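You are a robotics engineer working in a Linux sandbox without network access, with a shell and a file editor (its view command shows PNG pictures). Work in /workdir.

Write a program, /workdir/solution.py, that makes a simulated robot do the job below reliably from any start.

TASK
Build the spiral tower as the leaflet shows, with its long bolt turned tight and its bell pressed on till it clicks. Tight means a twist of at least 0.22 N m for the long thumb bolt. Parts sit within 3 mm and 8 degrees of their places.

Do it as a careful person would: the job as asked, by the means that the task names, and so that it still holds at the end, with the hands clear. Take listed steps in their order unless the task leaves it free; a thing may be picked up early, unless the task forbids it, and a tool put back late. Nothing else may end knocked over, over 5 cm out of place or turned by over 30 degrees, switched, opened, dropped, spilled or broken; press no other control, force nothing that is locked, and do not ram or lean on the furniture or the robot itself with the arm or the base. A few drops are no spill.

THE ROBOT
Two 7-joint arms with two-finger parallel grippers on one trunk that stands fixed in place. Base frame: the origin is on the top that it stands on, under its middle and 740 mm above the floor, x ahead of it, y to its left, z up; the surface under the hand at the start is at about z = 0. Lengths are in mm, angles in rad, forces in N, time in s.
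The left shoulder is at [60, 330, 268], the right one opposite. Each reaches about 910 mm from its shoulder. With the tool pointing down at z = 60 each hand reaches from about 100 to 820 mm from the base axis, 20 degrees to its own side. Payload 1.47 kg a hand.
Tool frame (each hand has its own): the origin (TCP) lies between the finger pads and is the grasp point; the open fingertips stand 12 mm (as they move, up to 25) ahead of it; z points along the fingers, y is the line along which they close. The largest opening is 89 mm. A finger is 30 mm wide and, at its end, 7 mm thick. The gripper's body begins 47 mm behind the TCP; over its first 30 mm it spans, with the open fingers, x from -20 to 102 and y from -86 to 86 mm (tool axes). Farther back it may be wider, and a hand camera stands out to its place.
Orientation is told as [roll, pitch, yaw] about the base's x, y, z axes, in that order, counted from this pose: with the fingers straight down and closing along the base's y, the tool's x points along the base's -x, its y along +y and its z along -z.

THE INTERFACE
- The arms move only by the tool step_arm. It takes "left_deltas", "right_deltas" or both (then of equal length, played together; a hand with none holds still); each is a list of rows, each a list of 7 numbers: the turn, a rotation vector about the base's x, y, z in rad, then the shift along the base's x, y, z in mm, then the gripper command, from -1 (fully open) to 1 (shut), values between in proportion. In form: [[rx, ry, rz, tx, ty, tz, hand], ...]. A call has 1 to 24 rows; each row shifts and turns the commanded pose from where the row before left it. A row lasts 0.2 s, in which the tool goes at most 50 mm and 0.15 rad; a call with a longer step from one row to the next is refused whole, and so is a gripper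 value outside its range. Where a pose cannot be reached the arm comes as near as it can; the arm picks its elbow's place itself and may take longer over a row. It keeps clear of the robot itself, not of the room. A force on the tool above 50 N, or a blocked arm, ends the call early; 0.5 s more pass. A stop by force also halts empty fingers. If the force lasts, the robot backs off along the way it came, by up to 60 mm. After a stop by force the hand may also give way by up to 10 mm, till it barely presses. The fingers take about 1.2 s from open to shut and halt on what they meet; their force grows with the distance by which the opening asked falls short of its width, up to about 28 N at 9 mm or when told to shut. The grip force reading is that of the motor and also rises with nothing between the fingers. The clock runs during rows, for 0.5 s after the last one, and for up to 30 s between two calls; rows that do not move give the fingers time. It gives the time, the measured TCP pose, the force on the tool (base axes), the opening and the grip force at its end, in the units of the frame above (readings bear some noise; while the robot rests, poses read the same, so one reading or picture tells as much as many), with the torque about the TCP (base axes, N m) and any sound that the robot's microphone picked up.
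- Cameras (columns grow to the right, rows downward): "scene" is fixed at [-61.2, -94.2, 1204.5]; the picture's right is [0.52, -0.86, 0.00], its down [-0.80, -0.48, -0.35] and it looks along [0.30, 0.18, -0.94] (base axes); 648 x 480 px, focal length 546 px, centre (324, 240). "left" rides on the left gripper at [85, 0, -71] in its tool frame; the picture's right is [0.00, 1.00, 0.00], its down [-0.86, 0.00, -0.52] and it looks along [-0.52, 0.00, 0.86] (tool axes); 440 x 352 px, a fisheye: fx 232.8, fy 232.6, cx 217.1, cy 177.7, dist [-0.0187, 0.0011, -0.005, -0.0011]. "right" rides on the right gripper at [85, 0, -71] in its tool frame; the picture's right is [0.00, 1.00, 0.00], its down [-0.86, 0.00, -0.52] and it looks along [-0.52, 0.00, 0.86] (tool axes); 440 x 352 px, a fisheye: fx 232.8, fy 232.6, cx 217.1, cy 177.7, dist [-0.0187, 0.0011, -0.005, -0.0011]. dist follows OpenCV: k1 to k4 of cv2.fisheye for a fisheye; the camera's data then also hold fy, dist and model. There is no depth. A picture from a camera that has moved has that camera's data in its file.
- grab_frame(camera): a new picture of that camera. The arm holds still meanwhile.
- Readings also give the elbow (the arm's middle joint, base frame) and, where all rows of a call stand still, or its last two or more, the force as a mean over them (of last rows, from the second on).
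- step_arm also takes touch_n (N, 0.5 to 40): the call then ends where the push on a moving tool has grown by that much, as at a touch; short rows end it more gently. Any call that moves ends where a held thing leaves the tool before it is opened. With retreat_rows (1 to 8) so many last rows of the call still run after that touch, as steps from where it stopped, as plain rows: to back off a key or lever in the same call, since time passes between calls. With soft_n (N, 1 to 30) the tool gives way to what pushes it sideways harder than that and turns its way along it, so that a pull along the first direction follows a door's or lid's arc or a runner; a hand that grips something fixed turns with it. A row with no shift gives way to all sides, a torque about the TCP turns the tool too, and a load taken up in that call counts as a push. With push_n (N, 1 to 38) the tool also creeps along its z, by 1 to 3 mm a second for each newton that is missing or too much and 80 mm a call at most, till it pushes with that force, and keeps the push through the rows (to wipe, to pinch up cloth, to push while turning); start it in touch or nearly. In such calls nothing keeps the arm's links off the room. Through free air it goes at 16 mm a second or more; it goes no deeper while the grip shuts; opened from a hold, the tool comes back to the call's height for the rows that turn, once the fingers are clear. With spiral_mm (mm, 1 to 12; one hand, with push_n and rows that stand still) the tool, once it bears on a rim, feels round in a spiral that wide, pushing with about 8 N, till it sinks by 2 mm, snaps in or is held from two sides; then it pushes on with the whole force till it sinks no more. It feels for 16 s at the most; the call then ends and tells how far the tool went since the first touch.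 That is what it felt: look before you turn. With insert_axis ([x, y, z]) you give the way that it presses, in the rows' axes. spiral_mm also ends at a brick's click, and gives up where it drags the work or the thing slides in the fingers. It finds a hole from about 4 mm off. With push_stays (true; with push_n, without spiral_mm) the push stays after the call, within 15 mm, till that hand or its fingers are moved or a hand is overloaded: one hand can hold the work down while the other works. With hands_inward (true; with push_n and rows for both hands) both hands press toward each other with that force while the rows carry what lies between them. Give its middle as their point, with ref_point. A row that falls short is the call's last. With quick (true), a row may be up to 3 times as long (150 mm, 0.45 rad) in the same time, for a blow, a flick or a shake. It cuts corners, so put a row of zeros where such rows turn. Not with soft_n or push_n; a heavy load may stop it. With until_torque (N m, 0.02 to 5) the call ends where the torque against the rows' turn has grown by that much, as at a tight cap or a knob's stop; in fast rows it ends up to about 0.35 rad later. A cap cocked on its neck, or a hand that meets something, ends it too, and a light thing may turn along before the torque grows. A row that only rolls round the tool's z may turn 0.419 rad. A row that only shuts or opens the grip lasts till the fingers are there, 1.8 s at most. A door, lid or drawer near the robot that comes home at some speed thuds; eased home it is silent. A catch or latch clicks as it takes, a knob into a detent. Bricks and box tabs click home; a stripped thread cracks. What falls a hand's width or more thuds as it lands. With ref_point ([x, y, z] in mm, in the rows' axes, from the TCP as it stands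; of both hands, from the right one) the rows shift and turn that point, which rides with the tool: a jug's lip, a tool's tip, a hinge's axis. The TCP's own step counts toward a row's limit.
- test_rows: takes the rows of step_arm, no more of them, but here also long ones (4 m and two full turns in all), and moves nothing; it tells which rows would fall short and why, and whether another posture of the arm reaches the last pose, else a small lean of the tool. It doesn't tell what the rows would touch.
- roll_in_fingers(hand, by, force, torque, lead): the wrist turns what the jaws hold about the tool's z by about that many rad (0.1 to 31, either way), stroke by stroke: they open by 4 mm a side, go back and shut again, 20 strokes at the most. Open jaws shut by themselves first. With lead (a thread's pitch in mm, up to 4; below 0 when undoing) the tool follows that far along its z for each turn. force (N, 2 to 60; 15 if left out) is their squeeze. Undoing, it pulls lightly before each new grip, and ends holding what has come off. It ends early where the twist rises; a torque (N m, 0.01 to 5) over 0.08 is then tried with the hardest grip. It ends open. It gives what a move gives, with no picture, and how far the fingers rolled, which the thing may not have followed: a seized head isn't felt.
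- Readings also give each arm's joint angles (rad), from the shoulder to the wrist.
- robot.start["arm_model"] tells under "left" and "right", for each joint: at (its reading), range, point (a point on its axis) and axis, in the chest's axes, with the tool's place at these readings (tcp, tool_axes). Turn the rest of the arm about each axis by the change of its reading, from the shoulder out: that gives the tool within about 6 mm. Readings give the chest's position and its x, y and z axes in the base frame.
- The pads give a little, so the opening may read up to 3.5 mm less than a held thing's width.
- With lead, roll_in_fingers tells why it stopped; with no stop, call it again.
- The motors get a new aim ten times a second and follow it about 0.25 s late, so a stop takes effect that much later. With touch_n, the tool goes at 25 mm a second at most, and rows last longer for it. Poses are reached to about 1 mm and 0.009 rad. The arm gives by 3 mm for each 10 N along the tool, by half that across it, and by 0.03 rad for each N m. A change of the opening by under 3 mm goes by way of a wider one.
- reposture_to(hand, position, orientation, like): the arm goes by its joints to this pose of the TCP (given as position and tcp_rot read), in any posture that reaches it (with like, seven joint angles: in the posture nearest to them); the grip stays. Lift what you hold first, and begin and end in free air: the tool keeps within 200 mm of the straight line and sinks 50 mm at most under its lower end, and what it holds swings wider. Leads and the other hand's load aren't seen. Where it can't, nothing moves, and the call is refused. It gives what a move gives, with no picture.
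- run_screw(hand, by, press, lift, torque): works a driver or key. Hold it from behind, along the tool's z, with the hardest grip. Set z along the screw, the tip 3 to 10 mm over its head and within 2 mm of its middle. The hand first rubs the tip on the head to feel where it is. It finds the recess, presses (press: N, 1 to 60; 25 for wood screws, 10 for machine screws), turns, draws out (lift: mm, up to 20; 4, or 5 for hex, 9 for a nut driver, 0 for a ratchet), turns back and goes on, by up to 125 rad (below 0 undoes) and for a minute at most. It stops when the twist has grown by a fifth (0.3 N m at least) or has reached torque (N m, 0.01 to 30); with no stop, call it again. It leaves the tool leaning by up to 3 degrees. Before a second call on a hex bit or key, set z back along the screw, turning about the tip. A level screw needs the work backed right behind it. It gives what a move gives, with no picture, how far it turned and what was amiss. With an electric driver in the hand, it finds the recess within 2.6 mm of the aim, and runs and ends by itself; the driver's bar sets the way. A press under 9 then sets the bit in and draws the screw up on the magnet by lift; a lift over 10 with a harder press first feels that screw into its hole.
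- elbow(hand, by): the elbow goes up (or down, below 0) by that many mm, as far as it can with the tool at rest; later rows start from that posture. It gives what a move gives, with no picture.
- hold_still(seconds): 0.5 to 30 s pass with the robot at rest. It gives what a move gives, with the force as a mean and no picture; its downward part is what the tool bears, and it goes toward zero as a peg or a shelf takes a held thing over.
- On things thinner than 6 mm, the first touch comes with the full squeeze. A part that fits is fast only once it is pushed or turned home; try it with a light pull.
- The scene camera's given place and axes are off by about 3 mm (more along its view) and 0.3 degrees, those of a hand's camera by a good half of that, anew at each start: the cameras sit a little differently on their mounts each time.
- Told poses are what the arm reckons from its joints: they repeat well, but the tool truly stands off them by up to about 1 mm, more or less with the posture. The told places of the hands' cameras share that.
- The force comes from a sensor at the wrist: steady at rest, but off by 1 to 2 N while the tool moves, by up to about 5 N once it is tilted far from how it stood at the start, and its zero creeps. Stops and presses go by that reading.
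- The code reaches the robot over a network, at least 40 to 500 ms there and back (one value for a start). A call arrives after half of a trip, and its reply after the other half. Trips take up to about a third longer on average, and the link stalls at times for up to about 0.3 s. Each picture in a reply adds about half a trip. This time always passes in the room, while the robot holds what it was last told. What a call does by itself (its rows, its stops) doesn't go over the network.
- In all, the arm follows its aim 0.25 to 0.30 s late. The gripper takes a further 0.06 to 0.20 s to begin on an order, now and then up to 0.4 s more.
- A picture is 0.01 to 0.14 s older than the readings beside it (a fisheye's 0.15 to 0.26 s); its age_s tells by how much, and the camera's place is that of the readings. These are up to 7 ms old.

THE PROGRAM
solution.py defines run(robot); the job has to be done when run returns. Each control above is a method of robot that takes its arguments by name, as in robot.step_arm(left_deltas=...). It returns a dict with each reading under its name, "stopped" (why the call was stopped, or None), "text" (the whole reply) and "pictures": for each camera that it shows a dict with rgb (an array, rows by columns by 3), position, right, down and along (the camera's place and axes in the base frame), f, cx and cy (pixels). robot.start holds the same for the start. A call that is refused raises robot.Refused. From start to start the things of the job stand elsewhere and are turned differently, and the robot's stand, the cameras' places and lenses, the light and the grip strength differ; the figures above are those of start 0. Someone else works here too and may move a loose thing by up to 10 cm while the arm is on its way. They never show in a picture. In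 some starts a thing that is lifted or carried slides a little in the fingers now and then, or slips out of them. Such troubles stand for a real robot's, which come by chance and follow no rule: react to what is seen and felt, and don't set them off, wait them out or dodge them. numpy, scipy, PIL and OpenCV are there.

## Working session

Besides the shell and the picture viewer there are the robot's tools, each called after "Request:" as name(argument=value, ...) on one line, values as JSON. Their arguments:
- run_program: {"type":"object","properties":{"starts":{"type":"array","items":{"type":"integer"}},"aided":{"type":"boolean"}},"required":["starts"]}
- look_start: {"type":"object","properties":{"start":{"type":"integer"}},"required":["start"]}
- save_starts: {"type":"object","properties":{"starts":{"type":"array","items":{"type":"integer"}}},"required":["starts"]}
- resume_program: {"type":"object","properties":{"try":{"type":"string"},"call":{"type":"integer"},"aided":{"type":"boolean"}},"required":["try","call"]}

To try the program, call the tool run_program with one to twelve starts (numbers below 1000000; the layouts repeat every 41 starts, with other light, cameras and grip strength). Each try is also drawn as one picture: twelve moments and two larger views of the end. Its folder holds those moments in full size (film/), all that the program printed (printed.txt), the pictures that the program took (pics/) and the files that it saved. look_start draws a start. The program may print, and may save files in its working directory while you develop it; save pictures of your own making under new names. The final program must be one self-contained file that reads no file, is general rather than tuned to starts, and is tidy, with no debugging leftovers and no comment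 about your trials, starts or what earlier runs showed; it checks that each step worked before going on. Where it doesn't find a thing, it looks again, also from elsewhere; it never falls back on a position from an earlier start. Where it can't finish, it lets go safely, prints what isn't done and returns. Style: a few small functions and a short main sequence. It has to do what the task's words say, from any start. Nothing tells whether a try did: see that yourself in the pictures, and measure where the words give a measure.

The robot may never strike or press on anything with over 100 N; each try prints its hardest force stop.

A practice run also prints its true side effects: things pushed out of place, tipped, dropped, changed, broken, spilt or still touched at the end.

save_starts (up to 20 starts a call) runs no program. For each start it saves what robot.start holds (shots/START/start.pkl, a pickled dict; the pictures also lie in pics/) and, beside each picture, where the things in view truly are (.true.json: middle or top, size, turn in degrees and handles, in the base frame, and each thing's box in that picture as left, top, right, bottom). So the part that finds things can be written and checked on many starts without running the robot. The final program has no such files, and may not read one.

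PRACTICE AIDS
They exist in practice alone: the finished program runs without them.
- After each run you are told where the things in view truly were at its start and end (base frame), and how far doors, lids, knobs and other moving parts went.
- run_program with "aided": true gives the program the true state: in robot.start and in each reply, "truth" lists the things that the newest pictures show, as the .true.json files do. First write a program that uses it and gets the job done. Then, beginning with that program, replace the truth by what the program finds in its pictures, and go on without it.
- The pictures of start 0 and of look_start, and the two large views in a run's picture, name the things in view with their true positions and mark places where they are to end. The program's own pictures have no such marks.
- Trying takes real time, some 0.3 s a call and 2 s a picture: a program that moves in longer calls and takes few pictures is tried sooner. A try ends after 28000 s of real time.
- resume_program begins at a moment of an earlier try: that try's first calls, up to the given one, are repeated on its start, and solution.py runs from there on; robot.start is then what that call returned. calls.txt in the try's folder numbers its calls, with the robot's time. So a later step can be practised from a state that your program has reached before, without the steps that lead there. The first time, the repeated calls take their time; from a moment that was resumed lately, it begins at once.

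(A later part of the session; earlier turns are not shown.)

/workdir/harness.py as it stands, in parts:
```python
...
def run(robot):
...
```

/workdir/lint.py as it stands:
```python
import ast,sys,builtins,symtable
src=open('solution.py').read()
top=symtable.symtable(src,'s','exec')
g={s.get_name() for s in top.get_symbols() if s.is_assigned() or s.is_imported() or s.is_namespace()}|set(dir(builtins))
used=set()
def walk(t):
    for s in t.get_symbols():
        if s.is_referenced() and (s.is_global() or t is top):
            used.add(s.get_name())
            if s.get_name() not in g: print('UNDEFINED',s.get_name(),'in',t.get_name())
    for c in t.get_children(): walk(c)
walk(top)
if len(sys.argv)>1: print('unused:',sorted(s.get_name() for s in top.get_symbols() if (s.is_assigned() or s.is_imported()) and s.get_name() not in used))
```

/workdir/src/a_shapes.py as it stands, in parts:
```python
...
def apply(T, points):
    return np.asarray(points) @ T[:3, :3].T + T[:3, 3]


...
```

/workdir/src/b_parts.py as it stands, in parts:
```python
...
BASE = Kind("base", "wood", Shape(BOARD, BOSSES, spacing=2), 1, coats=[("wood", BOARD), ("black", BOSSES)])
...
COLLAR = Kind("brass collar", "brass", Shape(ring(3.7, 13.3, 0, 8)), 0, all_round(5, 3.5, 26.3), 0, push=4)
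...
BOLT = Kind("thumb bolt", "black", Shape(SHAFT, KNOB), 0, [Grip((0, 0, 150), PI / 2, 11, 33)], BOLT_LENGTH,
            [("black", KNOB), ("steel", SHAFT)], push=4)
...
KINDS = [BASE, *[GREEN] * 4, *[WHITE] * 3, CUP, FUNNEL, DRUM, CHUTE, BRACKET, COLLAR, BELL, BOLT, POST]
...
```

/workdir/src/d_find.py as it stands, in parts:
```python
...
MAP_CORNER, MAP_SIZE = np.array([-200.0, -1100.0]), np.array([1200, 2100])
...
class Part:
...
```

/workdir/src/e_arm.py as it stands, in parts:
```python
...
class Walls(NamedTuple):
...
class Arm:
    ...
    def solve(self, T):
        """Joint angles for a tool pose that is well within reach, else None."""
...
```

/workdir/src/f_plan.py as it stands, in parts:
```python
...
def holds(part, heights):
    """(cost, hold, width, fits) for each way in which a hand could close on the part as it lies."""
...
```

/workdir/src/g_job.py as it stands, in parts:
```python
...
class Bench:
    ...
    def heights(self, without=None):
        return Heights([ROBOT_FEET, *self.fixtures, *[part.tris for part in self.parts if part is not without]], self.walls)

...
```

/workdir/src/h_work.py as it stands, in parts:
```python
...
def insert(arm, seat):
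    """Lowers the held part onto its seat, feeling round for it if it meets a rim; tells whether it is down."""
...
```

```bash
cd /workdir; cat src/g_job.py src/h_work.py; cat harness.py build.sh lg
```

```text
# ---------------------------------------------------------------- the bench and what stands on it

class Bench:
    def __init__(self, robot):
        self.robot, self.arms = robot, [Arm(robot, "left"), Arm(robot, "right")]
        for arm, other in (self.arms, self.arms[::-1]):
            arm.neighbour = other.balls(other.solve(other.home))
        self.parts, self.base, self.leaflet = [], None, []
        self.walls, self.fixtures = Walls(-470, 800, 665), [apply(pose(475, y), LEAFLET) for y in (-220, 0, 220)]

    def heights(self, without=None):
        return Heights([ROBOT_FEET, *self.fixtures, *[part.tris for part in self.parts if part is not without]], self.walls)

    def built(self):
        return [part for part in self.parts if part.seated]

    def go(self, arm, goal):
        """Sends the other arm home and this one to a pose."""
        for mover, T in [(other, other.home) for other in self.arms if other is not arm] + [(arm, goal)]:
            away = twist_between(mover.T, T)
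            if norm(away[:3]) > 8 or norm(away[3:]) > 0.1:
                mover.go(T, self.heights(without=mover.load))

    def look(self, arm):
        return arm.look(self.leaflet)

    def toward(self, part, view):
        """The view, knowing which other parts may stand in front of this one."""
        view = copy.copy(view)
        view.hidden = view.hidden + [other.tris for other in self.parts if other is not part and not other.lost
                                     and norm(other.middle[:2] - part.middle[:2]) < 170]
        return view

    def overview(self, x, y, height, arms=None, turns=(1.57, 2.4, 3.14, -2.4, -1.57)):
        """A view straight down from this place, by the nearer hand that gets there, or None."""
        heights = self.heights()
        for turn, arm in itertools.product(turns, arms or sorted(self.arms, key=lambda a: abs(a.shoulder[1] - y))):
            T = pose(x, y, height, -arm.outward * turn, 0.54) @ DOWN @ pose(*-CAMERA)
            if arm.reaches(T, heights) and heights.under_hand(T, FULLY_OPEN) > 50:
                self.go(arm, T)
                arm.grip(FULLY_OPEN)
                return self.look(arm)
        return None

    def sweep(self, x, height):
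        """Views along the whole table; both hands look at its middle, where their fingers hide something."""
        left, right = self.arms
        rows = self.walls.right + np.linspace(170, 1070, 6)
        places = [(y, right) for y in rows[rows < 90]] + [(y, left) for y in rows[rows > -180][::-1]]
        return [view for view in (self.overview(x, y, height, [arm]) for y, arm in places) if view]

    def outlooks(self, views, near):
        """One set of views after the other, each from new places."""
        yield views
        for turns in [(1.57, 2.4, 3.14, 0.8), (-1.57, -2.4, -0.8)] if near is not None else ():
            yield [self.overview(np.clip(near[0], 200, 520), near[1], 290, turns=turns)]
        for x, height in ((290, 270), (470, 330), (380, 340)):
            yield self.sweep(x, height)

    def search(self, kinds, views, lost=None):
        """Parts of these kinds that are not known yet, or the one that is lost."""
        found, wanted = [], list(kinds)
        known, heights = [part for part in self.parts if part is not lost], self.heights(without=lost)
        for tries, views in enumerate(self.outlooks(views, lost and lost.middle)):
            plans = [Plan(view) for view in views if view]
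            for part in spot(plans, wanted, known + found, heights, fallen=bool(lost or tries)):
                wanted.remove(part.kind)
                found.append(part)
            if not wanted:
                return found
        raise Trouble("not found: " + ", ".join(kind.name for kind in wanted))

    def survey(self):
        """Finds the walls, the leaflet, the trays and all the parts, and calibrates both hand cameras."""
        right = self.arms[1]
        first = View(self.robot.start["pictures"]["right"], right, [hand_tris(right.T, right.width), ROBOT_FEET])
        self.walls = self.walls._replace(right=border([Plan(first)], 1, -440, -1000) or min(-470, right.T[1, 3] - 100))
        views = self.sweep(380, 340)
        self.map_room(views)
        self.parts = [self.base] = self.search([BASE], views)
        for arm in self.arms:
            self.calibrate(arm)
        for view in views:
            view.frame = view.told @ view.arm.mount
        for tray in spot([Plan(view) for view in views], [TRAY, TRAY], [], self.heights()):
            T = refine(views, TRAY.shape, pose(*tray.T[:2, 3], 0, wrap(4 * heading(tray.T)) / 4), [5, 5, 0.1, 1e-3, 1e-3, 0.05])
            self.fixtures += [apply(T, TRAY.shape.tris)] + [apply(T, HOLDERS)] * int(T[1, 3] < self.base.T[1, 3])
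            note("tray", T[:2, 3], heading(T))  # DEV
        self.parts = self.parts + self.search(KINDS[1:], views)

    def map_room(self, views):
        stand = find_leaflet([Plan(view) for view in views])
        self.fixtures = [apply(stand, LEAFLET)]
        self.leaflet = [apply(stand @ pose(pitch=LEAFLET_LEAN), box(-5, 5, -208, 208, -5, 315))]
        for view in views:
            view.hidden += self.leaflet
        plans = [Plan(view) for view in views]
        self.walls = Walls(border(plans, 1, -440, -1000) or self.walls.right, border(plans, 1, 380, 1000) or 800,
                           border(plans, 0, 620, 900) or self.walls.front)
        note("walls", np.array(self.walls), stand[:2, 3])  # DEV

    def calibrate(self, arm):
        """Measures how the arm's camera sits from pictures all round the base."""
        heights, toward = self.heights(), self.base.middle[:2] - arm.shoulder[:2]
        middle = arm.shoulder[:2] + toward * np.clip(norm(toward), 300, 620) / norm(toward)
        middle[0] = min(middle[0], 380)
        bearing, views = np.arctan2(*(middle - arm.shoulder[:2])[::-1]), []
        for turn, z in ((0.7, 190), (2.3, 120), (4.0, 190), (5.6, 120)):
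            T = pose(*middle, z, bearing + turn) @ DOWN
            if arm.reaches(T, heights) and heights.under_hand(T, FULLY_OPEN) > 30:
                self.go(arm, T)
                views.append(self.look(arm))
        arm.mount, self.base.T = calibrate(views, BASE.shape, self.base.T)
        note("mount", arm.side, twist_between(np.eye(4), arm.mount) * [1, 1, 1, 57, 57, 57], self.base.T[:3, 3], heading(self.base.T), np.array([match(v, BASE.shape, self.base.T) for v in views]))  # DEV

    def refind(self, part, views=()):
        """Finds a part anew that is not where it was."""
        part.lost = True
        T = self.search([part.kind], views, part)[0].T
        if part is self.base:
            self.move_base(T @ pose(yaw=PI * (bool(self.built()) and abs(wrap(heading(T) - heading(part.T))) > PI / 2)))
        else:
            part.T = T
        part.lost = False
        note("refound", part.kind.name, part.T[:3, 3], part.T[:3, 2])  # DEV

    def move_base(self, T):
        shift = T @ inv(self.base.T)
        for part in [self.base, *self.built()]:
            part.T = shift @ part.T

    def track_base(self, view):
        """Follows the base, which gives a little when parts are pushed onto it."""
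        view = self.toward(self.base, view)
        T = refine([view], BASE.shape, shuffle(view, BASE.shape, self.base.T, 7, 0.03), [3, 3, 0.05, 1e-3, 1e-3, 0.05])
        note("base", match(view, BASE.shape, T), len(view.edges(BASE.shape, T)), twist_between(self.base.T, T)[[0, 1, 5]] * [1, 1, 57])  # DEV
        if match(view, BASE.shape, T) < 0.35:
            self.base.lost = True
            raise Trouble("the base has moved")
        self.move_base(T)

    def locate(self, arm, part):
        """Fits a loose part's pose to a close view; tells whether it was there."""
        view, shape = self.toward(part, self.look(arm)), part.kind.shape
        drop = self.heights(without=part).floor(part.middle) - apply(part.T, shape.corners)[:, 2].min()
        options = []
        for T in [raised(part.T, drop)] + [part.T] * int(abs(drop) > 1):
            flat = polish(view, part.kind, T, 7)
            free = refine([view], shape, flat, [3, 3, 2.5, 0.06, 0.06, 0.1], reaches=(6, 5, 4, 4, 3, 3, 2, 2))
            options += [(match(view, shape, T) - doubt - 0.01 * len(options), T) for T, doubt in ((flat, 0), (free, 0.04))]
        score, T = max(options, key=lambda option: option[0])
        note("locate", part.kind.name, np.array([o[0] for o in options]), T[:3, 3], twist_between(part.T, T), keep=(view, part.kind.name, T))  # DEV
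        if score < 0.38:
            self.refind(part, [self.look(arm)])
        else:
            part.T = T @ pose(yaw=np.arctan2(T[2, 1], T[2, 0])) if not part.kind.turns and abs(T[2, 2]) < 0.9 else T
        return score >= 0.38


# ---------------------------------------------------------------- handling parts

def plan(bench, part, seat):
    maps = bench.heights(), bench.heights(without=part)
    move = direct_move(part, seat, bench.arms, *maps) or staging_move(part, seat, bench.arms, *maps)
    if move is None:
        raise Trouble("no grip suits the " + part.kind.name)
    note("plan", move.arm.side, move.cost, move.fits, move.hold[:3, 3], move.hold[:3, 2], move.goal[:3, 3])  # DEV
    return move


def fetch(bench, part, seat):
    """Takes the part into a grip in which it can be seated, laying it down elsewhere first if need be."""
    seen = False
    for _ in range(10):
        part.move = move = plan(bench, part, seat)
        arm, above = move.arm, raised(part.T @ move.hold, LOOK_HEIGHT)
        away = twist_between(arm.T, above)
        if not seen or norm(away[:3]) > 15 or norm(away[3:]) > 0.25:
            bench.go(arm, above)
            arm.grip(FULLY_OPEN)
            seen = bench.locate(arm, part)
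            continue
        pick(bench, move, part)
        if move.fits:
            return arm
        lay(bench, arm, move.goal)
        seen = False
    raise Trouble("could not get hold of the " + part.kind.name)


def pick(bench, move, part):
    """Closes the hand on a part and measures how it lies in the fingers."""
    arm, T, kind = move.arm, part.T @ move.hold, part.kind
    arm.grip(move.width + PLAY)
    arm.move(raised(T, 50))
    arm.move(raised(T, 14), touch_n=8)
    arm.settle(raised(T, 14))
    stopped = arm.line(T, 2, touch_n=8)
    note("down", stopped and stopped[:50], twist_between(T, arm.T))  # DEV
    if arm.T[2, 3] > T[2, 3] + 3.5:
        raise Trouble("the fingers met something at the " + kind.name)
    arm.grip(0)
    view = bench.toward(part, bench.look(arm))
    flat = part.T[2, 2] > 0.9999
    fitted = refine([view], kind.shape, shuffle(view, kind.shape, part.T, 3, 0.06 * bool(kind.turns)),
                    [2, 2, 0.2, 0.01, 0.01, 0.1] if flat else [2, 2, 1, 0.03, 0.03, 0.1])
    note("gripped", arm.width, match(view, kind.shape, fitted), twist_between(part.T, fitted), keep=(view, kind.name, fitted))  # DEV
    if abs(arm.width - move.width) > 5 or match(view, kind.shape, fitted) < 0.25:
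        raise Trouble("the fingers missed the " + kind.name)
    arm.load, part.T, part.origin = part, fitted, fitted
    part.held, part.width = inv(arm.T) @ fitted, arm.width


def sight_load(bench, arm):
    """Takes a picture and corrects how the part lies in the fingers, in which it may have slid."""
    part, shape = arm.load, arm.load.kind.shape
    view = bench.look(arm)
    if abs(arm.width - part.width) > 5:
        raise Trouble("the " + part.kind.name + " has slipped out")
    expected = arm.T @ part.held
    T = shuffle(view, shape, expected, 5, 0, np.array([UP, 0.1 * arm.T[:3, 1]]))
    part.T = refine([view], shape, T, [0.4, 0.4, 3, 0.02, 0.02, 0.03] if part.kind is not BOLT else [3, 3, 0.7, 0.02, 0.02, 0.1], expected)
    note("in hand", arm.width, match(view, shape, part.T), twist_between(expected, part.T), keep=(view, part.kind.name, part.T))  # DEV
    part.held = inv(arm.T) @ part.T
    return view


def release(arm):
    part, arm.load = arm.load, None
    part.T = arm.T @ part.held
    arm.grip(part.width + PLAY + 2)
    arm.move(raised(arm.T, 35))


def lay(bench, arm, place):
    """Sets the held part down gently."""
    part = arm.load
    bench.go(arm, raised(place, HOVER + 30) @ inv(part.held))
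    sight_load(bench, arm)
    arm.move(raised(place, 7) @ inv(part.held), touch_n=5)
    arm.line(raised(place, -1) @ inv(part.held), 1.5, touch_n=3)
    release(arm)
    part.T = place


def aim(bench, arm, receiver, place):
    """The seat's pose, from a view that shows the held part, the base and the part that receives it."""
    view = sight_load(bench, arm)
    bench.track_base(view)
    view = bench.toward(receiver, view)
    T = refine([view], receiver.kind.shape, receiver.T, [1, 1, 0.05, 1e-3, 1e-3, 0.015], reaches=(3, 3, 2, 2, 2))
    note("aim", match(view, receiver.kind.shape, T), len(view.edges(receiver.kind.shape, T)), twist_between(receiver.T, T)[[0, 1, 5]] * [1, 1, 57], keep=(view, receiver.kind.name, T))  # DEV
    return T @ inv(receiver.T) @ bench.base.T @ place


def insert(arm, seat):
    """Lowers the held part onto its seat, feeling round for it if it meets a rim; tells whether it is down."""
    part, kind = arm.load, arm.load.kind
    goal, slack = seat @ inv(part.held), 12 if kind is BOLT else 2
    arm.settle(raised(goal, kind.socket + 3), part.held[:3, 3])
    stopped = arm.line(raised(goal, kind.socket - 14 if kind is BOLT else -kind.push / 3), 1.5, touch_n=kind.push)
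    if kind is BOLT and not stopped:
        stopped = arm.line(goal, 3, touch_n=kind.push)
    left = twist_between(seat, arm.T @ part.held)
    note("insert", stopped and stopped[:60], left, arm.reply[arm.side + "_contact_force"])  # DEV
    if left[2] > slack and kind is not BOLT and abs(arm.width - part.width) < 5:
        arm.rows([np.zeros(6)] * 2, push_n=max(kind.push, 10), spiral_mm=3, insert_axis=[0, 0, -1])
        left = twist_between(seat, arm.T @ part.held)
        note("spiral", left)  # DEV
    return left[2] <= slack


def confirm(bench, arm, part, seat):
    """Looks whether a part that was let go sits on its seat."""
    view, shape = bench.toward(part, bench.look(arm)), part.kind.shape
    fits = [refine([view], shape, raised(seat, z), [0.7, 0.7, 2, 0.03, 0.03, 0.03]) for z in (0, 5, 10)]
    part.T = max(fits, key=lambda T: match(view, shape, T))
    off = twist_between(seat, part.T)
    note("after", np.array([match(view, shape, T) for T in fits]), off, keep=(view, part.kind.name, part.T))  # DEV
    if match(view, shape, part.T) < 0.3 or off[2] > (14 if part.kind is BOLT else 3) or norm(off[:2]) > 3:
        raise Trouble("the " + part.kind.name + " does not sit on its seat")


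def fit(bench, kind, onto, place):
    """Fetches a part of this kind and seats it."""
    if bench.base.lost:
        bench.refind(bench.base)
    receiver = max((p for p in [bench.base, *bench.built()] if p.kind is onto), key=lambda p: p.T[2, 3])
    part = min((p for p in bench.parts if p.kind is kind and not p.seated),
               key=lambda p: (not p.failed, norm(p.middle - bench.base.middle)))
    if part.lost:
        bench.refind(part)
    arm = fetch(bench, part, bench.base.T @ place)
    move = best_seating(part.move._replace(hold=inv(part.held)), kind, bench.base.T @ place, bench.heights(without=part))
    place = inv(bench.base.T) @ (move or part.move).goal
    for _ in range(3):
        bench.go(arm, raised(bench.base.T @ place, kind.socket + HOVER) @ inv(part.held))
        seat = aim(bench, arm, receiver, place)
        if insert(arm, seat):
            release(arm)
            confirm(bench, arm, part, seat)
            part.T, part.seated = bench.base.T @ place, True
            return
        arm.move(raised(seat, kind.socket + HOVER) @ inv(part.held))
    raise Trouble("the " + kind.name + " does not go in")


def tighten(bench):
    """Takes the bolt's knob from above and turns it until the twist is well over what the task asks."""
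    bolt = next(part for part in bench.built() if part.kind is BOLT)
    heights = bench.heights()
    grips = [(arm, pose(*bolt.T[:3, 3], i * PI / 6) @ pose(z=BOLT_LENGTH + 12 + 5 + fingertip(33)) @ DOWN)
             for arm in bench.arms for i in range(12)]
    arm, T = min(((arm, T) for arm, T in grips if arm.reaches(T, heights, 50)),
                 key=lambda grip: strain(*grip) + abs(grip[0].solve(grip[1])[6]))
    bench.go(arm, raised(T, 45))
    arm.grip(50)
    view = bench.look(arm)
    bench.track_base(view)
    note("knob", keep=(view, "thumb bolt", bolt.T))  # DEV
    arm.move(T, touch_n=8)
    for _ in range(6):
        arm.read(bench.robot.roll_in_fingers(hand=arm.side, by=25, force=15, torque=0.3, lead=1.0))
        note("roll", arm.reply["stopped"], arm.T[:3, 3], arm.width, [k for k in arm.reply if k not in bench.robot.start])  # DEV
        view = bench.look(arm); note("knob", keep=(view, "thumb bolt", bolt.T))  # DEV
        if arm.reply["stopped"]:
            break
    arm.grip(50)
    arm.move(raised(arm.T, 45))
    bench.track_base(bench.look(arm))


def recover(bench):
    """After a trouble: notes a part that has dropped, puts back one that is still held, and frees the fingers."""
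    for arm in bench.arms:
        arm.rows([np.zeros(6)] * 2)
        part = arm.load
        if part and abs(arm.width - part.width) > 5:
            arm.load, part.lost = None, True
            part.T = pose(*(arm.T @ part.held)[:2, 3]) @ resting_poses(part.kind)[0]
        elif part:
            lay(bench, arm, part.origin)
        if arm.command > 0.99:
            arm.grip(arm.width + PLAY)


def attempt(bench, action, *arguments):
    """Does a step, recovering and trying again where it goes wrong."""
    for tries_left in range(5, -1, -1):
        try:
            return action(bench, *arguments)
        except Trouble as trouble:
            note("TROUBLE", trouble)  # DEV
            for part in bench.parts:
                part.failed, part.move = part.failed + [part.move] * (part.move is not None and not part.seated), None
            recover(bench)
            if not tries_left:
                raise


def run(robot):
    bench = Bench(robot)
    bench.survey()
    for step in STEPS:
        attempt(bench, fit, *step)
        if step[0] is BOLT:
            attempt(bench, tighten)


# ================= development harness
import pickle, time, traceback, os
np.set_printoptions(precision=2, suppress=True, linewidth=200)
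_S = dict(log=None, kept=[], t=0, n=0, t0=0)
def note(*a, keep=None):
    if keep:
        v = keep[0]; _S['kept'].append((v.lens, v.frame, [h.astype('f') for h in v.hidden], *keep[1:])); a = (*a, '#%d' % (len(_S['kept']) - 1))
    print('%d %.0f/%.0f' % (_S['n'], _S['t'], time.time() - _S['t0']), *[round(float(x), 2) if isinstance(x, (float, np.floating)) else x for x in a], file=_S['log'], flush=True)
class _Robot:
    def __init__(s, r): s.r = r; s.start = r.start; s.Refused = r.Refused
    def __getattr__(s, name):
        def call(**k):
            try: r = getattr(s.r, name)(**k)
            except s.Refused as e: note('REFUSED', name, e); raise
            _S['n'] += 1
            if 'time_s' in r:
                dt = r['time_s'] - _S['t']; _S['t'] = r['time_s']
                extra = [l for l in r['text'].split('\n') if l and not l.startswith(('left_', 'right_', 'time_s', 'chest', 'stops so')) and 'joints allow' not in l]
                extra = [e for e in extra if 'changed by as much as was asked' not in e]
                if extra and extra != _S.get('extra'): note('  >', name, [e[:170] for e in extra])
                _S['extra'] = extra
                if name == 'reposture_to':
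                    e = np.array(r[k['hand'] + '_joint angles']) - k['like']
                    if abs(e).max() > .4 or VERBOSE: note('  swing', k['hand'], np.round(k['position']), 'dt', round(dt, 1), 'dq', e)
            return r
        return call
_KINDS = {k.name: k for k in KINDS}
def _save(b, i):
    st = dict(parts=[(p.kind.name, p.T, p.seated, p.lost) for p in b.parts], walls=tuple(b.walls), leaflet=b.leaflet, fixtures=b.fixtures,
              mounts=[a.mount for a in b.arms], n=_S['n'], step=i)
    pickle.dump(st, open('ck%02d.pkl' % i, 'wb')); note('=== step', i, _NAMES[i])
def _load(b, f):
    st = pickle.load(open(f, 'rb')); b.parts = []
    for n, T, s, lost in st['parts']: b.parts.append(Part(_KINDS[n], T)); b.parts[-1].seated = s; b.parts[-1].lost = lost
    b.base = [p for p in b.parts if p.kind is BASE][0]; b.walls = Walls(*st['walls']); b.leaflet = st['leaflet']; b.fixtures = st['fixtures']
    for a, m in zip(b.arms, st['mounts']): a.mount = m; a.command = float(np.clip(1 - 2 * a.width / 89, -1, 1))
    _S['n'] = st['n']; return st['step']
_TODO = [t for s in STEPS for t in [(fit, *s)] + [(tighten,)] * (s[0] is BOLT)]
_NAMES = [t[1].name if len(t) > 1 else 'tighten' for t in _TODO] + ['end']
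def run(robot):
    _S['log'] = open('log.txt', 'w'); _S['t0'] = time.time()
    if RESUME: robot.start.setdefault('arm_model', pickle.load(open(os.path.dirname(RESUME) + '/model.pkl', 'rb')))
    pickle.dump(robot.start['arm_model'], open('model.pkl', 'wb'))
    b = Bench(_Robot(robot)); i = first = 0
    try:
        if RESUME: i = first = _load(b, RESUME)
        else: attempt(b, Bench.survey)
        for i in range(first, min(LAST, len(_TODO))):
            _save(b, i); attempt(b, *_TODO[i])
        _save(b, max(first, min(LAST, len(_TODO))))
        EXTRA(b)
        for a in b.arms: b.go(a, a.home)
    except Exception as e:
        note(traceback.format_exc()); print('FAILED step', i, repr(e)[:200])
    pickle.dump(_S['kept'], open('kept.pkl', 'wb'))
if 'EXTRA' not in globals():
    def EXTRA(b): pass
#!/bin/bash
# build.sh dev [LAST] [RESUME ck] [extra.py]  |  build.sh final
cd /workdir
if [ "$1" = final ]; then cat src/*.py | grep -v '# DEV$' > solution.py
else cat src/*.py harness.py $4 > solution.py; echo "LAST=${2:-99}; RESUME='${3:+/workdir/$3}'; VERBOSE=${V:-0}" >> solution.py; fi
python lint.py
#!/bin/bash
# lg RUN_START [pattern]
grep -v -e 'joints allow' -e '^  File' -e '^    ' -e '  swing' runs/$1/log.txt | cut -c1-${W:-200}
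```

```bash
cd /workdir; ./lg 013_start14 | grep -e '===' -e TROUBLE -e walls -e tray | cut -c1-150 | tail -32; ./lg 013_start25 | grep -e '===' -e TROUBLE -e walls -e tray| cut -c1-150 | tail -10; cat dev.py; cat kv.py; cat sub.py; ls runs
```

```text
34 46/55 walls [-478.  774.  672.] [480. 158.]
59 94/122 blue [('tray', 308, -164, 69), ('tray', 307, -164, 54), ('tray', 308, -164, 52), ('tray', 300, 440, 43), ('tray', 299, 441, 42), ('tray', 30
59 94/123 tray [ 307.98 -164.31] 0.0
59 94/123 tray [299.73 441.03] 0.01
59 94/151 === step 0 foot drum
81 152/199 === step 1 catch cup
135 224/305 === step 2 chute
165 271/384 === step 3 green ramp
194 307/443 === step 4 white ramp
219 342/499 === step 5 green ramp
271 416/609 === step 6 white ramp
299 454/671 === step 7 green ramp
329 496/735 === step 8 white ramp
357 535/789 === step 9 green ramp
405 606/880 TROUBLE the hand fell short
435 643/933 === step 10 funnel bracket
460 678/972 === step 11 brass collar
535 782/1069 === step 12 thumb bolt
535 782/1069 TROUBLE no grip suits the thumb bolt
537 784/1071 TROUBLE no grip suits the thumb bolt
539 787/1073 TROUBLE no grip suits the thumb bolt
541 789/1075 TROUBLE no grip suits the thumb bolt
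543 791/1076 TROUBLE no grip suits the thumb bolt
545 794/1078 TROUBLE no grip suits the thumb bolt
298 410/615 === step 8 white ramp
346 469/704 === step 9 green ramp
371 499/757 === step 10 funnel bracket
418 559/831 === step 11 brass collar
418 559/831 TROUBLE no grip suits the brass collar
420 562/833 TROUBLE no grip suits the brass collar
422 564/835 TROUBLE no grip suits the brass collar
424 566/837 TROUBLE no grip suits the brass collar
426 568/838 TROUBLE no grip suits the brass collar
428 570/841 TROUBLE no grip suits the brass collar
"""offline helpers: loads the sources and survey data"""
import pickle,glob,os,time,sys
for f in sorted(glob.glob('/workdir/src/*.py')): exec(compile(open(f).read(),f,'exec'))
import vlib
def note(*a,keep=None):
    if os.environ.get("DBG"): print(*a)
np.set_printoptions(precision=2,suppress=True,linewidth=170)
TRUTH=pickle.load(open('/workdir/truth.pkl','rb'))
def surveys():
    return {int(f.split('start')[1].split('/')[0]):[c for _,c,_,_ in pickle.load(open(f,'rb'))] for f in sorted(glob.glob('/workdir/runs/00[78]_*/survey.pkl'))}
NAMES={'base':'spiral tower base','chute':'run-out chute','green ramp':'spiral ramp','white ramp':'spiral ramp','thumb bolt':'long thumb bolt','funnel':'ball funnel','bell':'brass bell'}
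def compare(parts,truth):
    out=[]
    for p in parts:
        ts=[t for t in truth if t['name']==NAMES.get(p.kind.name,p.kind.name)]
        if not ts: out.append(f'{p.kind.name[-6:]}({p.middle[0]:.0f},{p.middle[1]:.0f}) s{p.score:.2f}'); continue
        t=min(ts,key=lambda t:norm(p.middle[:2]-t['centre'][:2])); e=norm(p.middle[:2]-t['centre'][:2])
        a=np.degrees(abs(wrap(heading(p.T)-np.radians(t['yaw'])))) if p.kind.turns==1 else 0
        if e>7 or a>7 or p.score<.3: out.append(f'{p.kind.name} e{e:.0f} a{a:.0f} s{p.score:.2f} t{t["tilt"]}')
    return out

import types
_View=View
def View_(c,M,hidden=()): return _View(c,types.SimpleNamespace(mount=M),hidden)
"""kv.py RUN i j k ... [half=60] [raw] -> tmp/k.png"""
from dev import *
KN={k.name:k for k in KINDS}
def kept(run):
    return pickle.load(open(glob.glob(f'/workdir/runs/{run}/kept.pkl')[0],'rb'))
def view_of(k):
    lens,frame,hidden=k[:3]; v=View_(lens,np.eye(4),[h.astype(float) for h in hidden]); v.frame=frame; return v
def crop(v,shapes,half=None,n=380,ctr=None):
    pts=np.concatenate([v.project(apply(T,s.corners)) for s,T in shapes[:1]])
    c=(pts.min(0)+pts.max(0))/2 if ctr is None else v.project(np.array(ctr,float)); h=half or max(np.ptp(pts,axis=0).max()*.62,25)
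    sc=n/2/h; M=np.array([[sc,0,n/2-sc*c[0]],[0,sc,n/2-sc*c[1]]])
    im=vlib.gam(cv2.warpAffine(np.ascontiguousarray(v.lens['rgb'][...,::-1]),M,(n,n),flags=cv2.INTER_CUBIC),.75); ov=im.copy()
    for s,T in shapes:
        for p in v.project(apply(T,s.points[v.edges(s,T)])): cv2.circle(ov,tuple(int(x) for x in M@[*p,1]),1,(255,0,255),-1)
    return im,ov
import json
CAMF=np.eye(4); CAMF[:3,:3]=np.array([[0,1,0],[-.857,0,-.515],[-.515,0,.857]]).T; CAMF[:3,3]=CAMERA
def pic(f,w=89,M=np.eye(4)):
    c={k:(np.array(v) if isinstance(v,list) else v) for k,v in json.load(open(f[:-4]+'.json')).items()}; c['rgb']=cv2.imread(f)[...,::-1].copy()
    v=View_(c,M); v.hidden=[hand_tris(v.told@inv(CAMF),w),ROBOT_FEET]; return v
def pics(run): return [f for f in sorted(glob.glob(f'/workdir/runs/{run}/pics/*.png')) if not f.split('/')[-1].startswith('000')]
if __name__=='__main__':
    K=kept(sys.argv[1]); half=[float(a[5:]) for a in sys.argv if a.startswith('half=')]; ims=[]
    for i in [int(a) for a in sys.argv[2:] if a.isdigit()]:
        v=view_of(K[i]); im,ov=crop(v,[(KN[K[i][3]].shape,K[i][4])],half[0] if half else None)
        cv2.putText(ov,str(i),(5,15),0,.5,(0,255,255)); ims+=[ov] if 'ov' in sys.argv else [im] if 'raw' in sys.argv else [im,ov]
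    cv2.imwrite('/workdir/tmp/k.png',vlib.grid(ims,min(4,len(ims))))
def sub(f,*pairs):
    f='/workdir/'+f; s=open(f).read()
    for a,b in pairs:
        assert a in s,(f,a); s=s.replace(a,b)
    open(f,'w').write(s)
def between(f,a,b,new):
    f='/workdir/'+f; s=open(f).read(); i=s.index(a); j=s.index(b,i) if b else len(s); open(f,'w').write(s[:i]+new+s[j:])
002_start7
004_start2
005_start2
006_start2
007_start0
007_start28
007_start3
007_start8
008_start1
008_start12
008_start14
008_start17
008_start21
008_start25
008_start5
008_start9
009_start25
010_start14
010_start2
010_start25
011_start14
011_start2
011_start25
012_start2
013_start12
013_start14
013_start2
013_start25
```

```bash
cd /workdir; cat sim.py; python - <<'E'
import pickle,numpy as np
t=pickle.load(open('truth.pkl','rb'))
print(type(t), list(t)[:3] if isinstance(t,dict) else len(t))
x=t[14]
print(type(x)); 
for k in (x if isinstance(x,list) else x.items()): print(k)
E
```

```text
"""offline planner test: a kinematic robot with perfect sight. sim.py [starts]"""
from dev import *
import dev, kv, traceback
G=dev.__dict__; LOG=[]
def nt(*a,keep=None): LOG.append(a)
G['note']=nt
class Fake:
    class Refused(Exception): pass
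    def __init__(s,n):
        s.start=pickle.load(open(f'/workdir/shots/{n}/start.pkl','rb')); s.st=dict(s.start); s.calls=0
        s.arms={k:Arm(s,k) for k in ('left','right')}; s.held={}
    def put(s,side,T,q=None):
        a=s.arms[side]; a.T=T; q=a.solve(T) if q is None else q
        if q is not None: a.q=np.array(q)
        s.st[side+'_position']=T[:3,3].copy(); s.st[side+'_tcp_rot']=Rotation.from_matrix((T@DOWN)[:3,:3]).as_euler('xyz'); s.st[side+'_joint angles']=a.q; s.calls+=1
        return dict(s.st)
    def step_arm(s,left_deltas=None,right_deltas=None,**k):
        side='left' if left_deltas else 'right'; T=s.arms[side].T
        for r in left_deltas or right_deltas: T=nudged(T,np.r_[r[3:6],r[:3]])
        s.st[side+'_gripper_width']=max((1-r[6])*44.5,s.held.get(side,0)); return s.put(side,T)
    def reposture_to(s,hand,position,orientation,like): return s.put(hand,pose(*position,*orientation[::-1])@DOWN,like)
    def roll_in_fingers(s,hand,**k): return dict(s.st,stopped='tight')
KT={'spiral tower base':BASE,'foot drum':DRUM,'catch cup':CUP,'run-out chute':CHUTE,'funnel bracket':BRACKET,'brass collar':COLLAR,'ball funnel':FUNNEL,'bell post':POST,'long thumb bolt':BOLT,'brass bell':BELL}
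def scene(b,n):
    ramps=[GREEN,WHITE]*4
    for t in TRUTH[n]:
        k=ramps.pop(0) if t['name']=='spiral ramp' and len(ramps)>1 else KT.get(t['name'])
        if k is None: continue
        R=pose(yaw=np.radians(t['yaw']))
        if k is BOLT: R=pose(yaw=np.radians(t['yaw']-90))@pose(pitch=np.radians(85))@pose(yaw=PI)
        mid=(k.shape.corners.min(0)+k.shape.corners.max(0))/2; T=pose(*t['centre'][:2])@R@pose(*-mid)
        T=raised(T,(4 if t['foot_top_z'][0]>2 or t['tilt'] else 0)-apply(T,k.shape.corners)[:,2].min())
        b.parts.append(Part(k,T))
    b.base=[p for p in b.parts if p.kind is BASE][0]; P=np.concatenate([p.tris.reshape(-1,3) for p in b.parts])
    right=border([Plan(View(b.robot.start['pictures']['right'],b.arms[1],[hand_tris(b.arms[1].T,89),ROBOT_FEET]))],1,-440,-1000); print('wall',right,P[:,1].min().round(),b.arms[1].T[:3,3].round(),end=' '); right=right or -470; y=b.base.middle[1]+20
    near=P[abs(P[:,1]-y)<205]; x=np.clip(near[:,0].max()+5,480,540)
    for dy in (0,-20,20,-40,40,-60,60,-90,90):
        near=P[abs(P[:,1]-y-dy)<205]
        if near[:,0].max()<545: y+=dy; x=np.clip(near[:,0].max()+5,480,545); break
    b.walls=Walls(right,right+1245,max(P[:,0].max()+25,670)); b.fixtures=[apply(pose(x,y),LEAFLET)]
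def test(n):
    r=Fake(n); b=Bench(r); scene(b,n); LOG.clear(); out=[]
    def pick_(bench,move,part):
        arm=move.arm; arm.move(part.T@move.hold); r.held[arm.side]=move.width; arm.grip(0)
        arm.load,part.origin,part.held,part.width=part,part.T,inv(move.hold),arm.width
        if not move.fits: out.append(f'stage:{part.kind.name.split()[-1]}')
    def release_(arm,real=G['_release']): r.held[arm.side]=0; real(arm)
    def insert_(arm,seat): arm.move(seat@inv(arm.load.held)); return True
    G.update(pick=pick_,release=release_,insert=insert_,sight_load=lambda b,a:None,aim=lambda b,a,rec,place:b.base.T@place,confirm=lambda *a:None)
    b.locate=lambda a,p:True; b.look=lambda a:None; b.track_base=lambda v:None
    t0=time.time()
    for i,step in enumerate(STEPS):
        if not any(p.kind is step[0] and not p.seated for p in b.parts): continue
        try:
            G['fit'](b,*step)
            if step[0] is BOLT: G['tighten'](b)
        except Exception as e:
            p=[p for p in b.parts if p.kind is step[0] and not p.seated]; p=min(p,key=lambda p:norm(p.middle-b.base.middle)) if p else b.base
            out.append(f'FAIL {i} {step[0].name} {p.middle[:2].round()} {e!r}')
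            if not isinstance(e,Trouble): traceback.print_exc()
            if p is not b.base: p.T,p.seated=b.base.T@step[2],True
            for a in b.arms: a.load=None; r.held[a.side]=0; a.read(r.put(a.side,a.home))
    print(n,f'{time.time()-t0:.0f}s',*out,flush=True); return b
G['_release']=G['release']
if __name__=='__main__':
    for n in [int(a) for a in sys.argv[1:]] or range(31): test(n)
<class 'dict'> [0, 1, 2]
<class 'list'>
{'name': 'spiral tower base', 'centre': [276.0, 156.0, 14.0], 'size': [224.0, 156.0, 28.0], 'yaw': -83.0, 'tilt': 0, 'foot_top_z': [0.0, 28.0], 'box': [338, -13, 465, 124]}
{'name': 'foot drum', 'centre': [241.0, -57.0, 19.0], 'size': [39.0, 40.0, 30.0], 'yaw': 23.0, 'tilt': 0, 'foot_top_z': [4.0, 34.0], 'box': [305, -3, 344, 32]}
{'name': 'catch cup', 'centre': [118.0, 33.0, 8.0], 'size': [69.0, 69.0, 15.0], 'yaw': 43.0, 'tilt': 0, 'foot_top_z': [0.0, 15.0], 'box': [330, -58, 397, 0]}
{'name': 'run-out chute', 'centre': [558.0, -269.0, 17.0], 'size': [65.0, 21.0, 34.0], 'yaw': -46.0, 'tilt': 0, 'foot_top_z': [0.0, 34.0], 'box': [174, 175, 207, 205]}
{'name': 'spiral ramp', 'centre': [204.0, 369.0, 15.0], 'size': [73.0, 111.0, 22.0], 'yaw': 3.0, 'tilt': 0, 'foot_top_z': [4.0, 26.0], 'box': [444, 49, 455, 71]}
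{'name': 'spiral ramp', 'centre': [338.0, 570.0, 16.0], 'size': [73.0, 111.0, 22.0], 'yaw': -42.0, 'tilt': 1, 'foot_top_z': [4.0, 28.0]}
{'name': 'spiral ramp', 'centre': [267.0, -387.0, 11.0], 'size': [73.0, 111.0, 22.0], 'yaw': 75.0, 'tilt': 0, 'foot_top_z': [0.0, 22.0], 'box': [79, -8, 143, 69]}
{'name': 'spiral ramp', 'centre': [398.0, 372.0, 15.0], 'size': [73.0, 111.0, 22.0], 'yaw': -1.0, 'tilt': 0, 'foot_top_z': [4.0, 26.0], 'box': [434, 110, 462, 147]}
{'name': 'spiral ramp', 'centre': [549.0, 516.0, 11.0], 'size': [73.0, 111.0, 22.0], 'yaw': -152.0, 'tilt': 0, 'foot_top_z': [0.0, 22.0], 'box': [446, 167, 463, 192]}
{'name': 'spiral ramp', 'centre': [180.0, 551.0, 16.0], 'size': [73.0, 111.0, 22.0], 'yaw': 9.0, 'tilt': 2, 'foot_top_z': [3.0, 29.0]}
{'name': 'spiral ramp', 'centre': [301.0, 371.0, 15.0], 'size': [73.0, 111.0, 22.0], 'yaw': -2.0, 'tilt': 0, 'foot_top_z': [4.0, 26.0], 'box': [438, 69, 466, 115]}
{'name': 'funnel bracket', 'centre': [221.0, -150.0, 15.0], 'size': [55.0, 72.0, 22.0], 'yaw': 8.0, 'tilt': 0, 'foot_top_z': [4.0, 26.0], 'box': [239, -28, 297, 16]}
{'name': 'brass collar', 'centre': [431.0, -255.0, 8.0], 'size': [27.0, 27.0, 8.0], 'yaw': -93.0, 'tilt': 0, 'foot_top_z': [4.0, 12.0], 'box': [187, 112, 204, 128]}
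{'name': 'ball funnel', 'centre': [421.0, 167.0, 16.0], 'size': [49.0, 47.0, 32.0], 'yaw': -65.0, 'tilt': 0, 'foot_top_z': [0.0, 32.0], 'box': [396, 118, 418, 145]}
{'name': 'bell post', 'centre': [192.0, -272.0, 26.0], 'size': [14.0, 14.0, 43.0], 'yaw': -58.0, 'tilt': 0, 'foot_top_z': [4.0, 47.0], 'box': [173, -34, 188, -19]}
{'name': 'long thumb bolt', 'centre': [579.0, -186.0, 9.0], 'size': [34.0, 29.0, 158.0], 'yaw': 99.0, 'tilt': 85, 'foot_top_z': [-12.0, 31.0], 'box': [229, 157, 249, 232]}
```

```bash
cd /workdir; python - <<'E'
import pickle,numpy as np
T=pickle.load(open('truth.pkl','rb'))
for n in range(31):
    g={t['name']:t for t in T[n]}
    f=lambda k:(('%4d %4d y%4d t%d'%(*g[k]['centre'][:2],g[k]['yaw'],g[k]['tilt'])) if k in g else ' '*19)
    print(n,'base',f('spiral tower base'),'| bolt',f('long thumb bolt'),g.get('long thumb bolt',{}).get('centre',[0,0,0])[2],'| col',f('brass collar')[:9],g.get('brass collar',{}).get('foot_top_z'),'| post',f('bell post')[:9], g.get('bell post',{}).get('foot_top_z'))
E
```

```text
0 base  236   54 y   2 t0 | bolt  521 -474 y  12 t89 14.0 | col  531 -256 [0.0, 8.0] | post  266 -105 [0.0, 43.0]
1 base  345 -194 y  98 t0 | bolt  513 -680 y 166 t85 9.0 | col  487 -320 [0.0, 8.0] | post  543 -485 [0.0, 43.0]
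2 base  343  -33 y  88 t0 | bolt  307 -503 y 168 t84 11.0 | col  564 -289 [0.0, 8.0] | post  448 -464 [0.0, 43.0]
3 base  316 -228 y -87 t0 | bolt  412 -362 y 150 t89 13.0 | col  544 -735 [0.0, 8.0] | post  580 -487 [0.0, 43.0]
4 base  279  143 y 174 t0 | bolt  333 -226 y  90 t91 20.0 | col  398 -262 [4.0, 12.0] | post  549 -153 [0.0, 43.0]
5 base  320 -205 y -90 t0 | bolt  133 -609 y  36 t85 9.0 | col  166 -535 [0.0, 8.0] | post  351 -350 [0.0, 43.0]
6 base  385  -46 y  91 t0 | bolt  475 -420 y-104 t87 15.0 | col  174 -378 [0.0, 8.0] | post  431 -552 [0.0, 43.0]
7 base  243  134 y   8 t0 | bolt  539 -299 y  65 t89 13.0 | col  480 -202 [4.0, 12.0] | post  486   -6 [0.0, 43.0]
8 base  166   -9 y  74 t0 | bolt  507 -419 y -36 t89 13.0 | col  251 -415 [4.0, 12.0] | post  431  -61 [0.0, 43.0]
9 base  227  -43 y   4 t0 | bolt  537 -561 y -67 t85 9.0 | col  201 -345 [0.0, 8.0] | post  364 -561 [0.0, 43.0]
10 base  286 -130 y 174 t0 | bolt  428 -333 y  46 t89 13.0 | col  310 -673 [0.0, 8.0] | post  566 -478 [0.0, 43.0]
11 base  220   -5 y -29 t0 | bolt  448 -282 y  37 t85 13.0 | col  280 -257 [4.0, 12.0] | post  181 -188 [0.0, 43.0]
12 base  357 -172 y   3 t0 | bolt  238 -545 y 133 t87 15.0 | col  473 -713 [0.0, 8.0] | post  451 -334 [0.0, 43.0]
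13 base  364  114 y-168 t0 | bolt  136 -156 y -85 t85 9.0 | col  493 -254 [4.0, 12.0] | post  522 -213 [0.0, 43.0]
14 base  276  156 y -83 t0 | bolt  579 -186 y  99 t85 9.0 | col  431 -255 [4.0, 12.0] | post  192 -272 [4.0, 47.0]
15 base  376 -215 y   6 t0 | bolt  248 -476 y  26 t88 16.0 | col  100 -615 [0.0, 8.0] | post  253 -694 [0.0, 43.0]
16 base  286  -48 y   5 t0 | bolt  279 -532 y  80 t85 9.0 | col  267 -473 [0.0, 8.0] | post  435 -192 [4.0, 47.0]
17 base  320  -55 y -90 t0 | bolt  543 -302 y -42 t85 13.0 | col  430 -592 [0.0, 8.0] | post  433 -131 [0.0, 43.0]
18 base  201  -58 y 117 t0 | bolt  277 -473 y 102 t86 12.0 | col  629 -491 [0.0, 8.0] | post  524 -347 [0.0, 43.0]
19 base  325 -100 y -92 t0 | bolt  493 -493 y-140 t87 15.0 | col  362 -506 [4.0, 12.0] | post  210 -383 [0.0, 43.0]
20 base  177 -166 y   1 t0 | bolt  286 -583 y  23 t89 14.0 | col  546 -363 [0.0, 8.0] | post  367 -118 [0.0, 43.0]
21 base  193  -45 y  23 t0 | bolt  261 -363 y-106 t87 11.0 | col  255 -591 [0.0, 8.0] | post  292 -244 [4.0, 47.0]
22 base  392   97 y -81 t0 | bolt  531 -260 y-118 t83 12.0 | col  197 -307 [0.0, 8.0] | post  249  -46 [0.0, 43.0]
23 base  364   27 y 179 t0 | bolt  372 -533 y-122 t85 9.0 | col  257 -277 [4.0, 12.0] | post  440 -212 [4.0, 47.0]
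24 base  342   54 y  -8 t0 | bolt  485 -104 y 155 t89 13.0 | col  590 -293 [0.0, 8.0] | post  587 -369 [0.0, 43.0]
25 base  298   76 y-166 t0 | bolt  403 -264 y -66 t85 13.0 | col  425 -387 [4.0, 12.0] | post  628 -274 [0.0, 43.0]
26 base  269  107 y 166 t0 | bolt  291 -372 y -42 t89 13.0 | col  437 -435 [0.0, 8.0] | post  610 -152 [0.0, 43.0]
27 base  354 -177 y -10 t0 | bolt  517 -601 y  36 t89 13.0 | col  398 -592 [4.0, 12.0] | post  505 -462 [4.0, 47.0]
28 base  201  134 y 151 t0 | bolt  182 -323 y  18 t89 14.0 | col  188 -175 [4.0, 12.0] | post   91 -240 [0.0, 43.0]
29 base  315  126 y -90 t0 | bolt  533 -337 y-131 t84 11.0 | col  332 -284 [4.0, 12.0] | post  186 -381 [0.0, 43.0]
30 base  409  105 y -95 t0 | bolt  491 -407 y -28 t85 9.0 | col  166 -259 [0.0, 8.0] | post  184 -187 [0.0, 43.0]
```

View /workdir/shots/14/pics/000_scene.png

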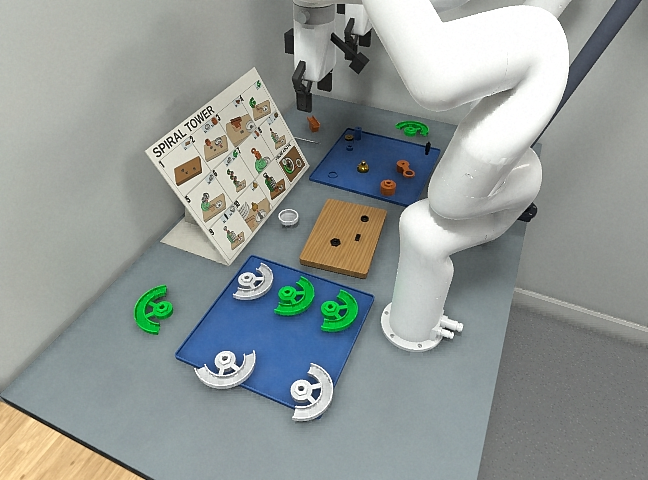

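```bash
cd /workdir; cat > ck.py <<'E'
"""offline: bench from a checkpoint"""
from dev import *
import dev
KN={k.name:k for k in KINDS}
class FR:
    class Refused(Exception): pass
    def __init__(s,n): s.start=pickle.load(open(f'/workdir/shots/{n}/start.pkl','rb'))
def load(run,i):
    n=int(run.split('start')[1])%41; r=FR(n if n<31 else 0); r.start['arm_model']=pickle.load(open(f'/workdir/runs/{run}/model.pkl','rb'))
    b=Bench(r); st=pickle.load(open(f'/workdir/runs/{run}/ck{i:02d}.pkl','rb'))
    for nm,T,s,lost in st['parts']: b.parts.append(Part(KN[nm],T)); b.parts[-1].seated=s; b.parts[-1].lost=lost
    b.base=[p for p in b.parts if p.kind is BASE][0]; b.walls=Walls(*st['walls']); b.leaflet=st['leaflet']; b.fixtures=st['fixtures']
    for a,m in zip(b.arms,st['mounts']): a.mount=m; a.T=a.home; a.q=a.solve(a.home)
    return b
def show(b,c,half=150,f='tmp/h.png',extra=()):
    h=b.heights(); i,j=(np.array(c[:2])-MAP_CORNER).astype(int)
    im=h.near[i-half:i+half,j-half:j+half][::-1,::-1]; im=cv2.applyColorMap(np.clip(np.sqrt(im/200)*255,0,255).astype(np.uint8),cv2.COLORMAP_TURBO)
    s=600/(2*half); im=cv2.resize(im,(600,600),interpolation=cv2.INTER_NEAREST)
    for p in extra: cv2.circle(im,(int(300-(p[1]-c[1])*s),int(300-(p[0]-c[0])*s)),1,(255,255,255),-1)
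    cv2.imwrite('/workdir/'+f,im)
E
cat > tmp/t1.py <<'E'
import sys; sys.path.insert(0,'/workdir')
from ck import *
b=load('013_start14',12); p=[p for p in b.parts if p.kind is BOLT][0]; print(p.T, b.walls, p.middle, apply(p.T,(0,0,150)))
show(b,p.middle,f='tmp/h1.png')
print([(round(c,2),f) for c,_,_,f in holds(p,b.heights())])
b=load('013_start25',11); p=[p for p in b.parts if p.kind is COLLAR][0]; print(p.T, b.walls)
show(b,p.middle,80,f='tmp/h2.png')
print([(round(c,2),f) for c,_,_,f in holds(p,b.heights())])
cv2.imwrite('tmp/h.png',np.hstack([cv2.imread('tmp/h1.png'),cv2.imread('tmp/h2.png')]))
E
OMP_NUM_THREADS=1 python tmp/t1.py
```

```text
[[  -0.09    0.15    0.98  504.09]
 [  -0.01   -0.99    0.15 -197.93]
 [   1.      0.      0.09    2.55]
 [   0.      0.      0.      1.  ]] Walls(right=np.float64(-478.0), left=np.float64(774.0), front=np.float64(672.0)) [ 581.88 -186.14    9.65] [ 651.79 -175.54   16.04]
[]
[[   1.     -0.     -0.    426.1 ]
 [   0.      1.     -0.   -387.69]
 [   0.      0.      1.      4.  ]
 [   0.      0.      0.      1.  ]] Walls(right=np.float64(-576.0), left=np.float64(666.0), front=np.float64(714.0))
[]
```

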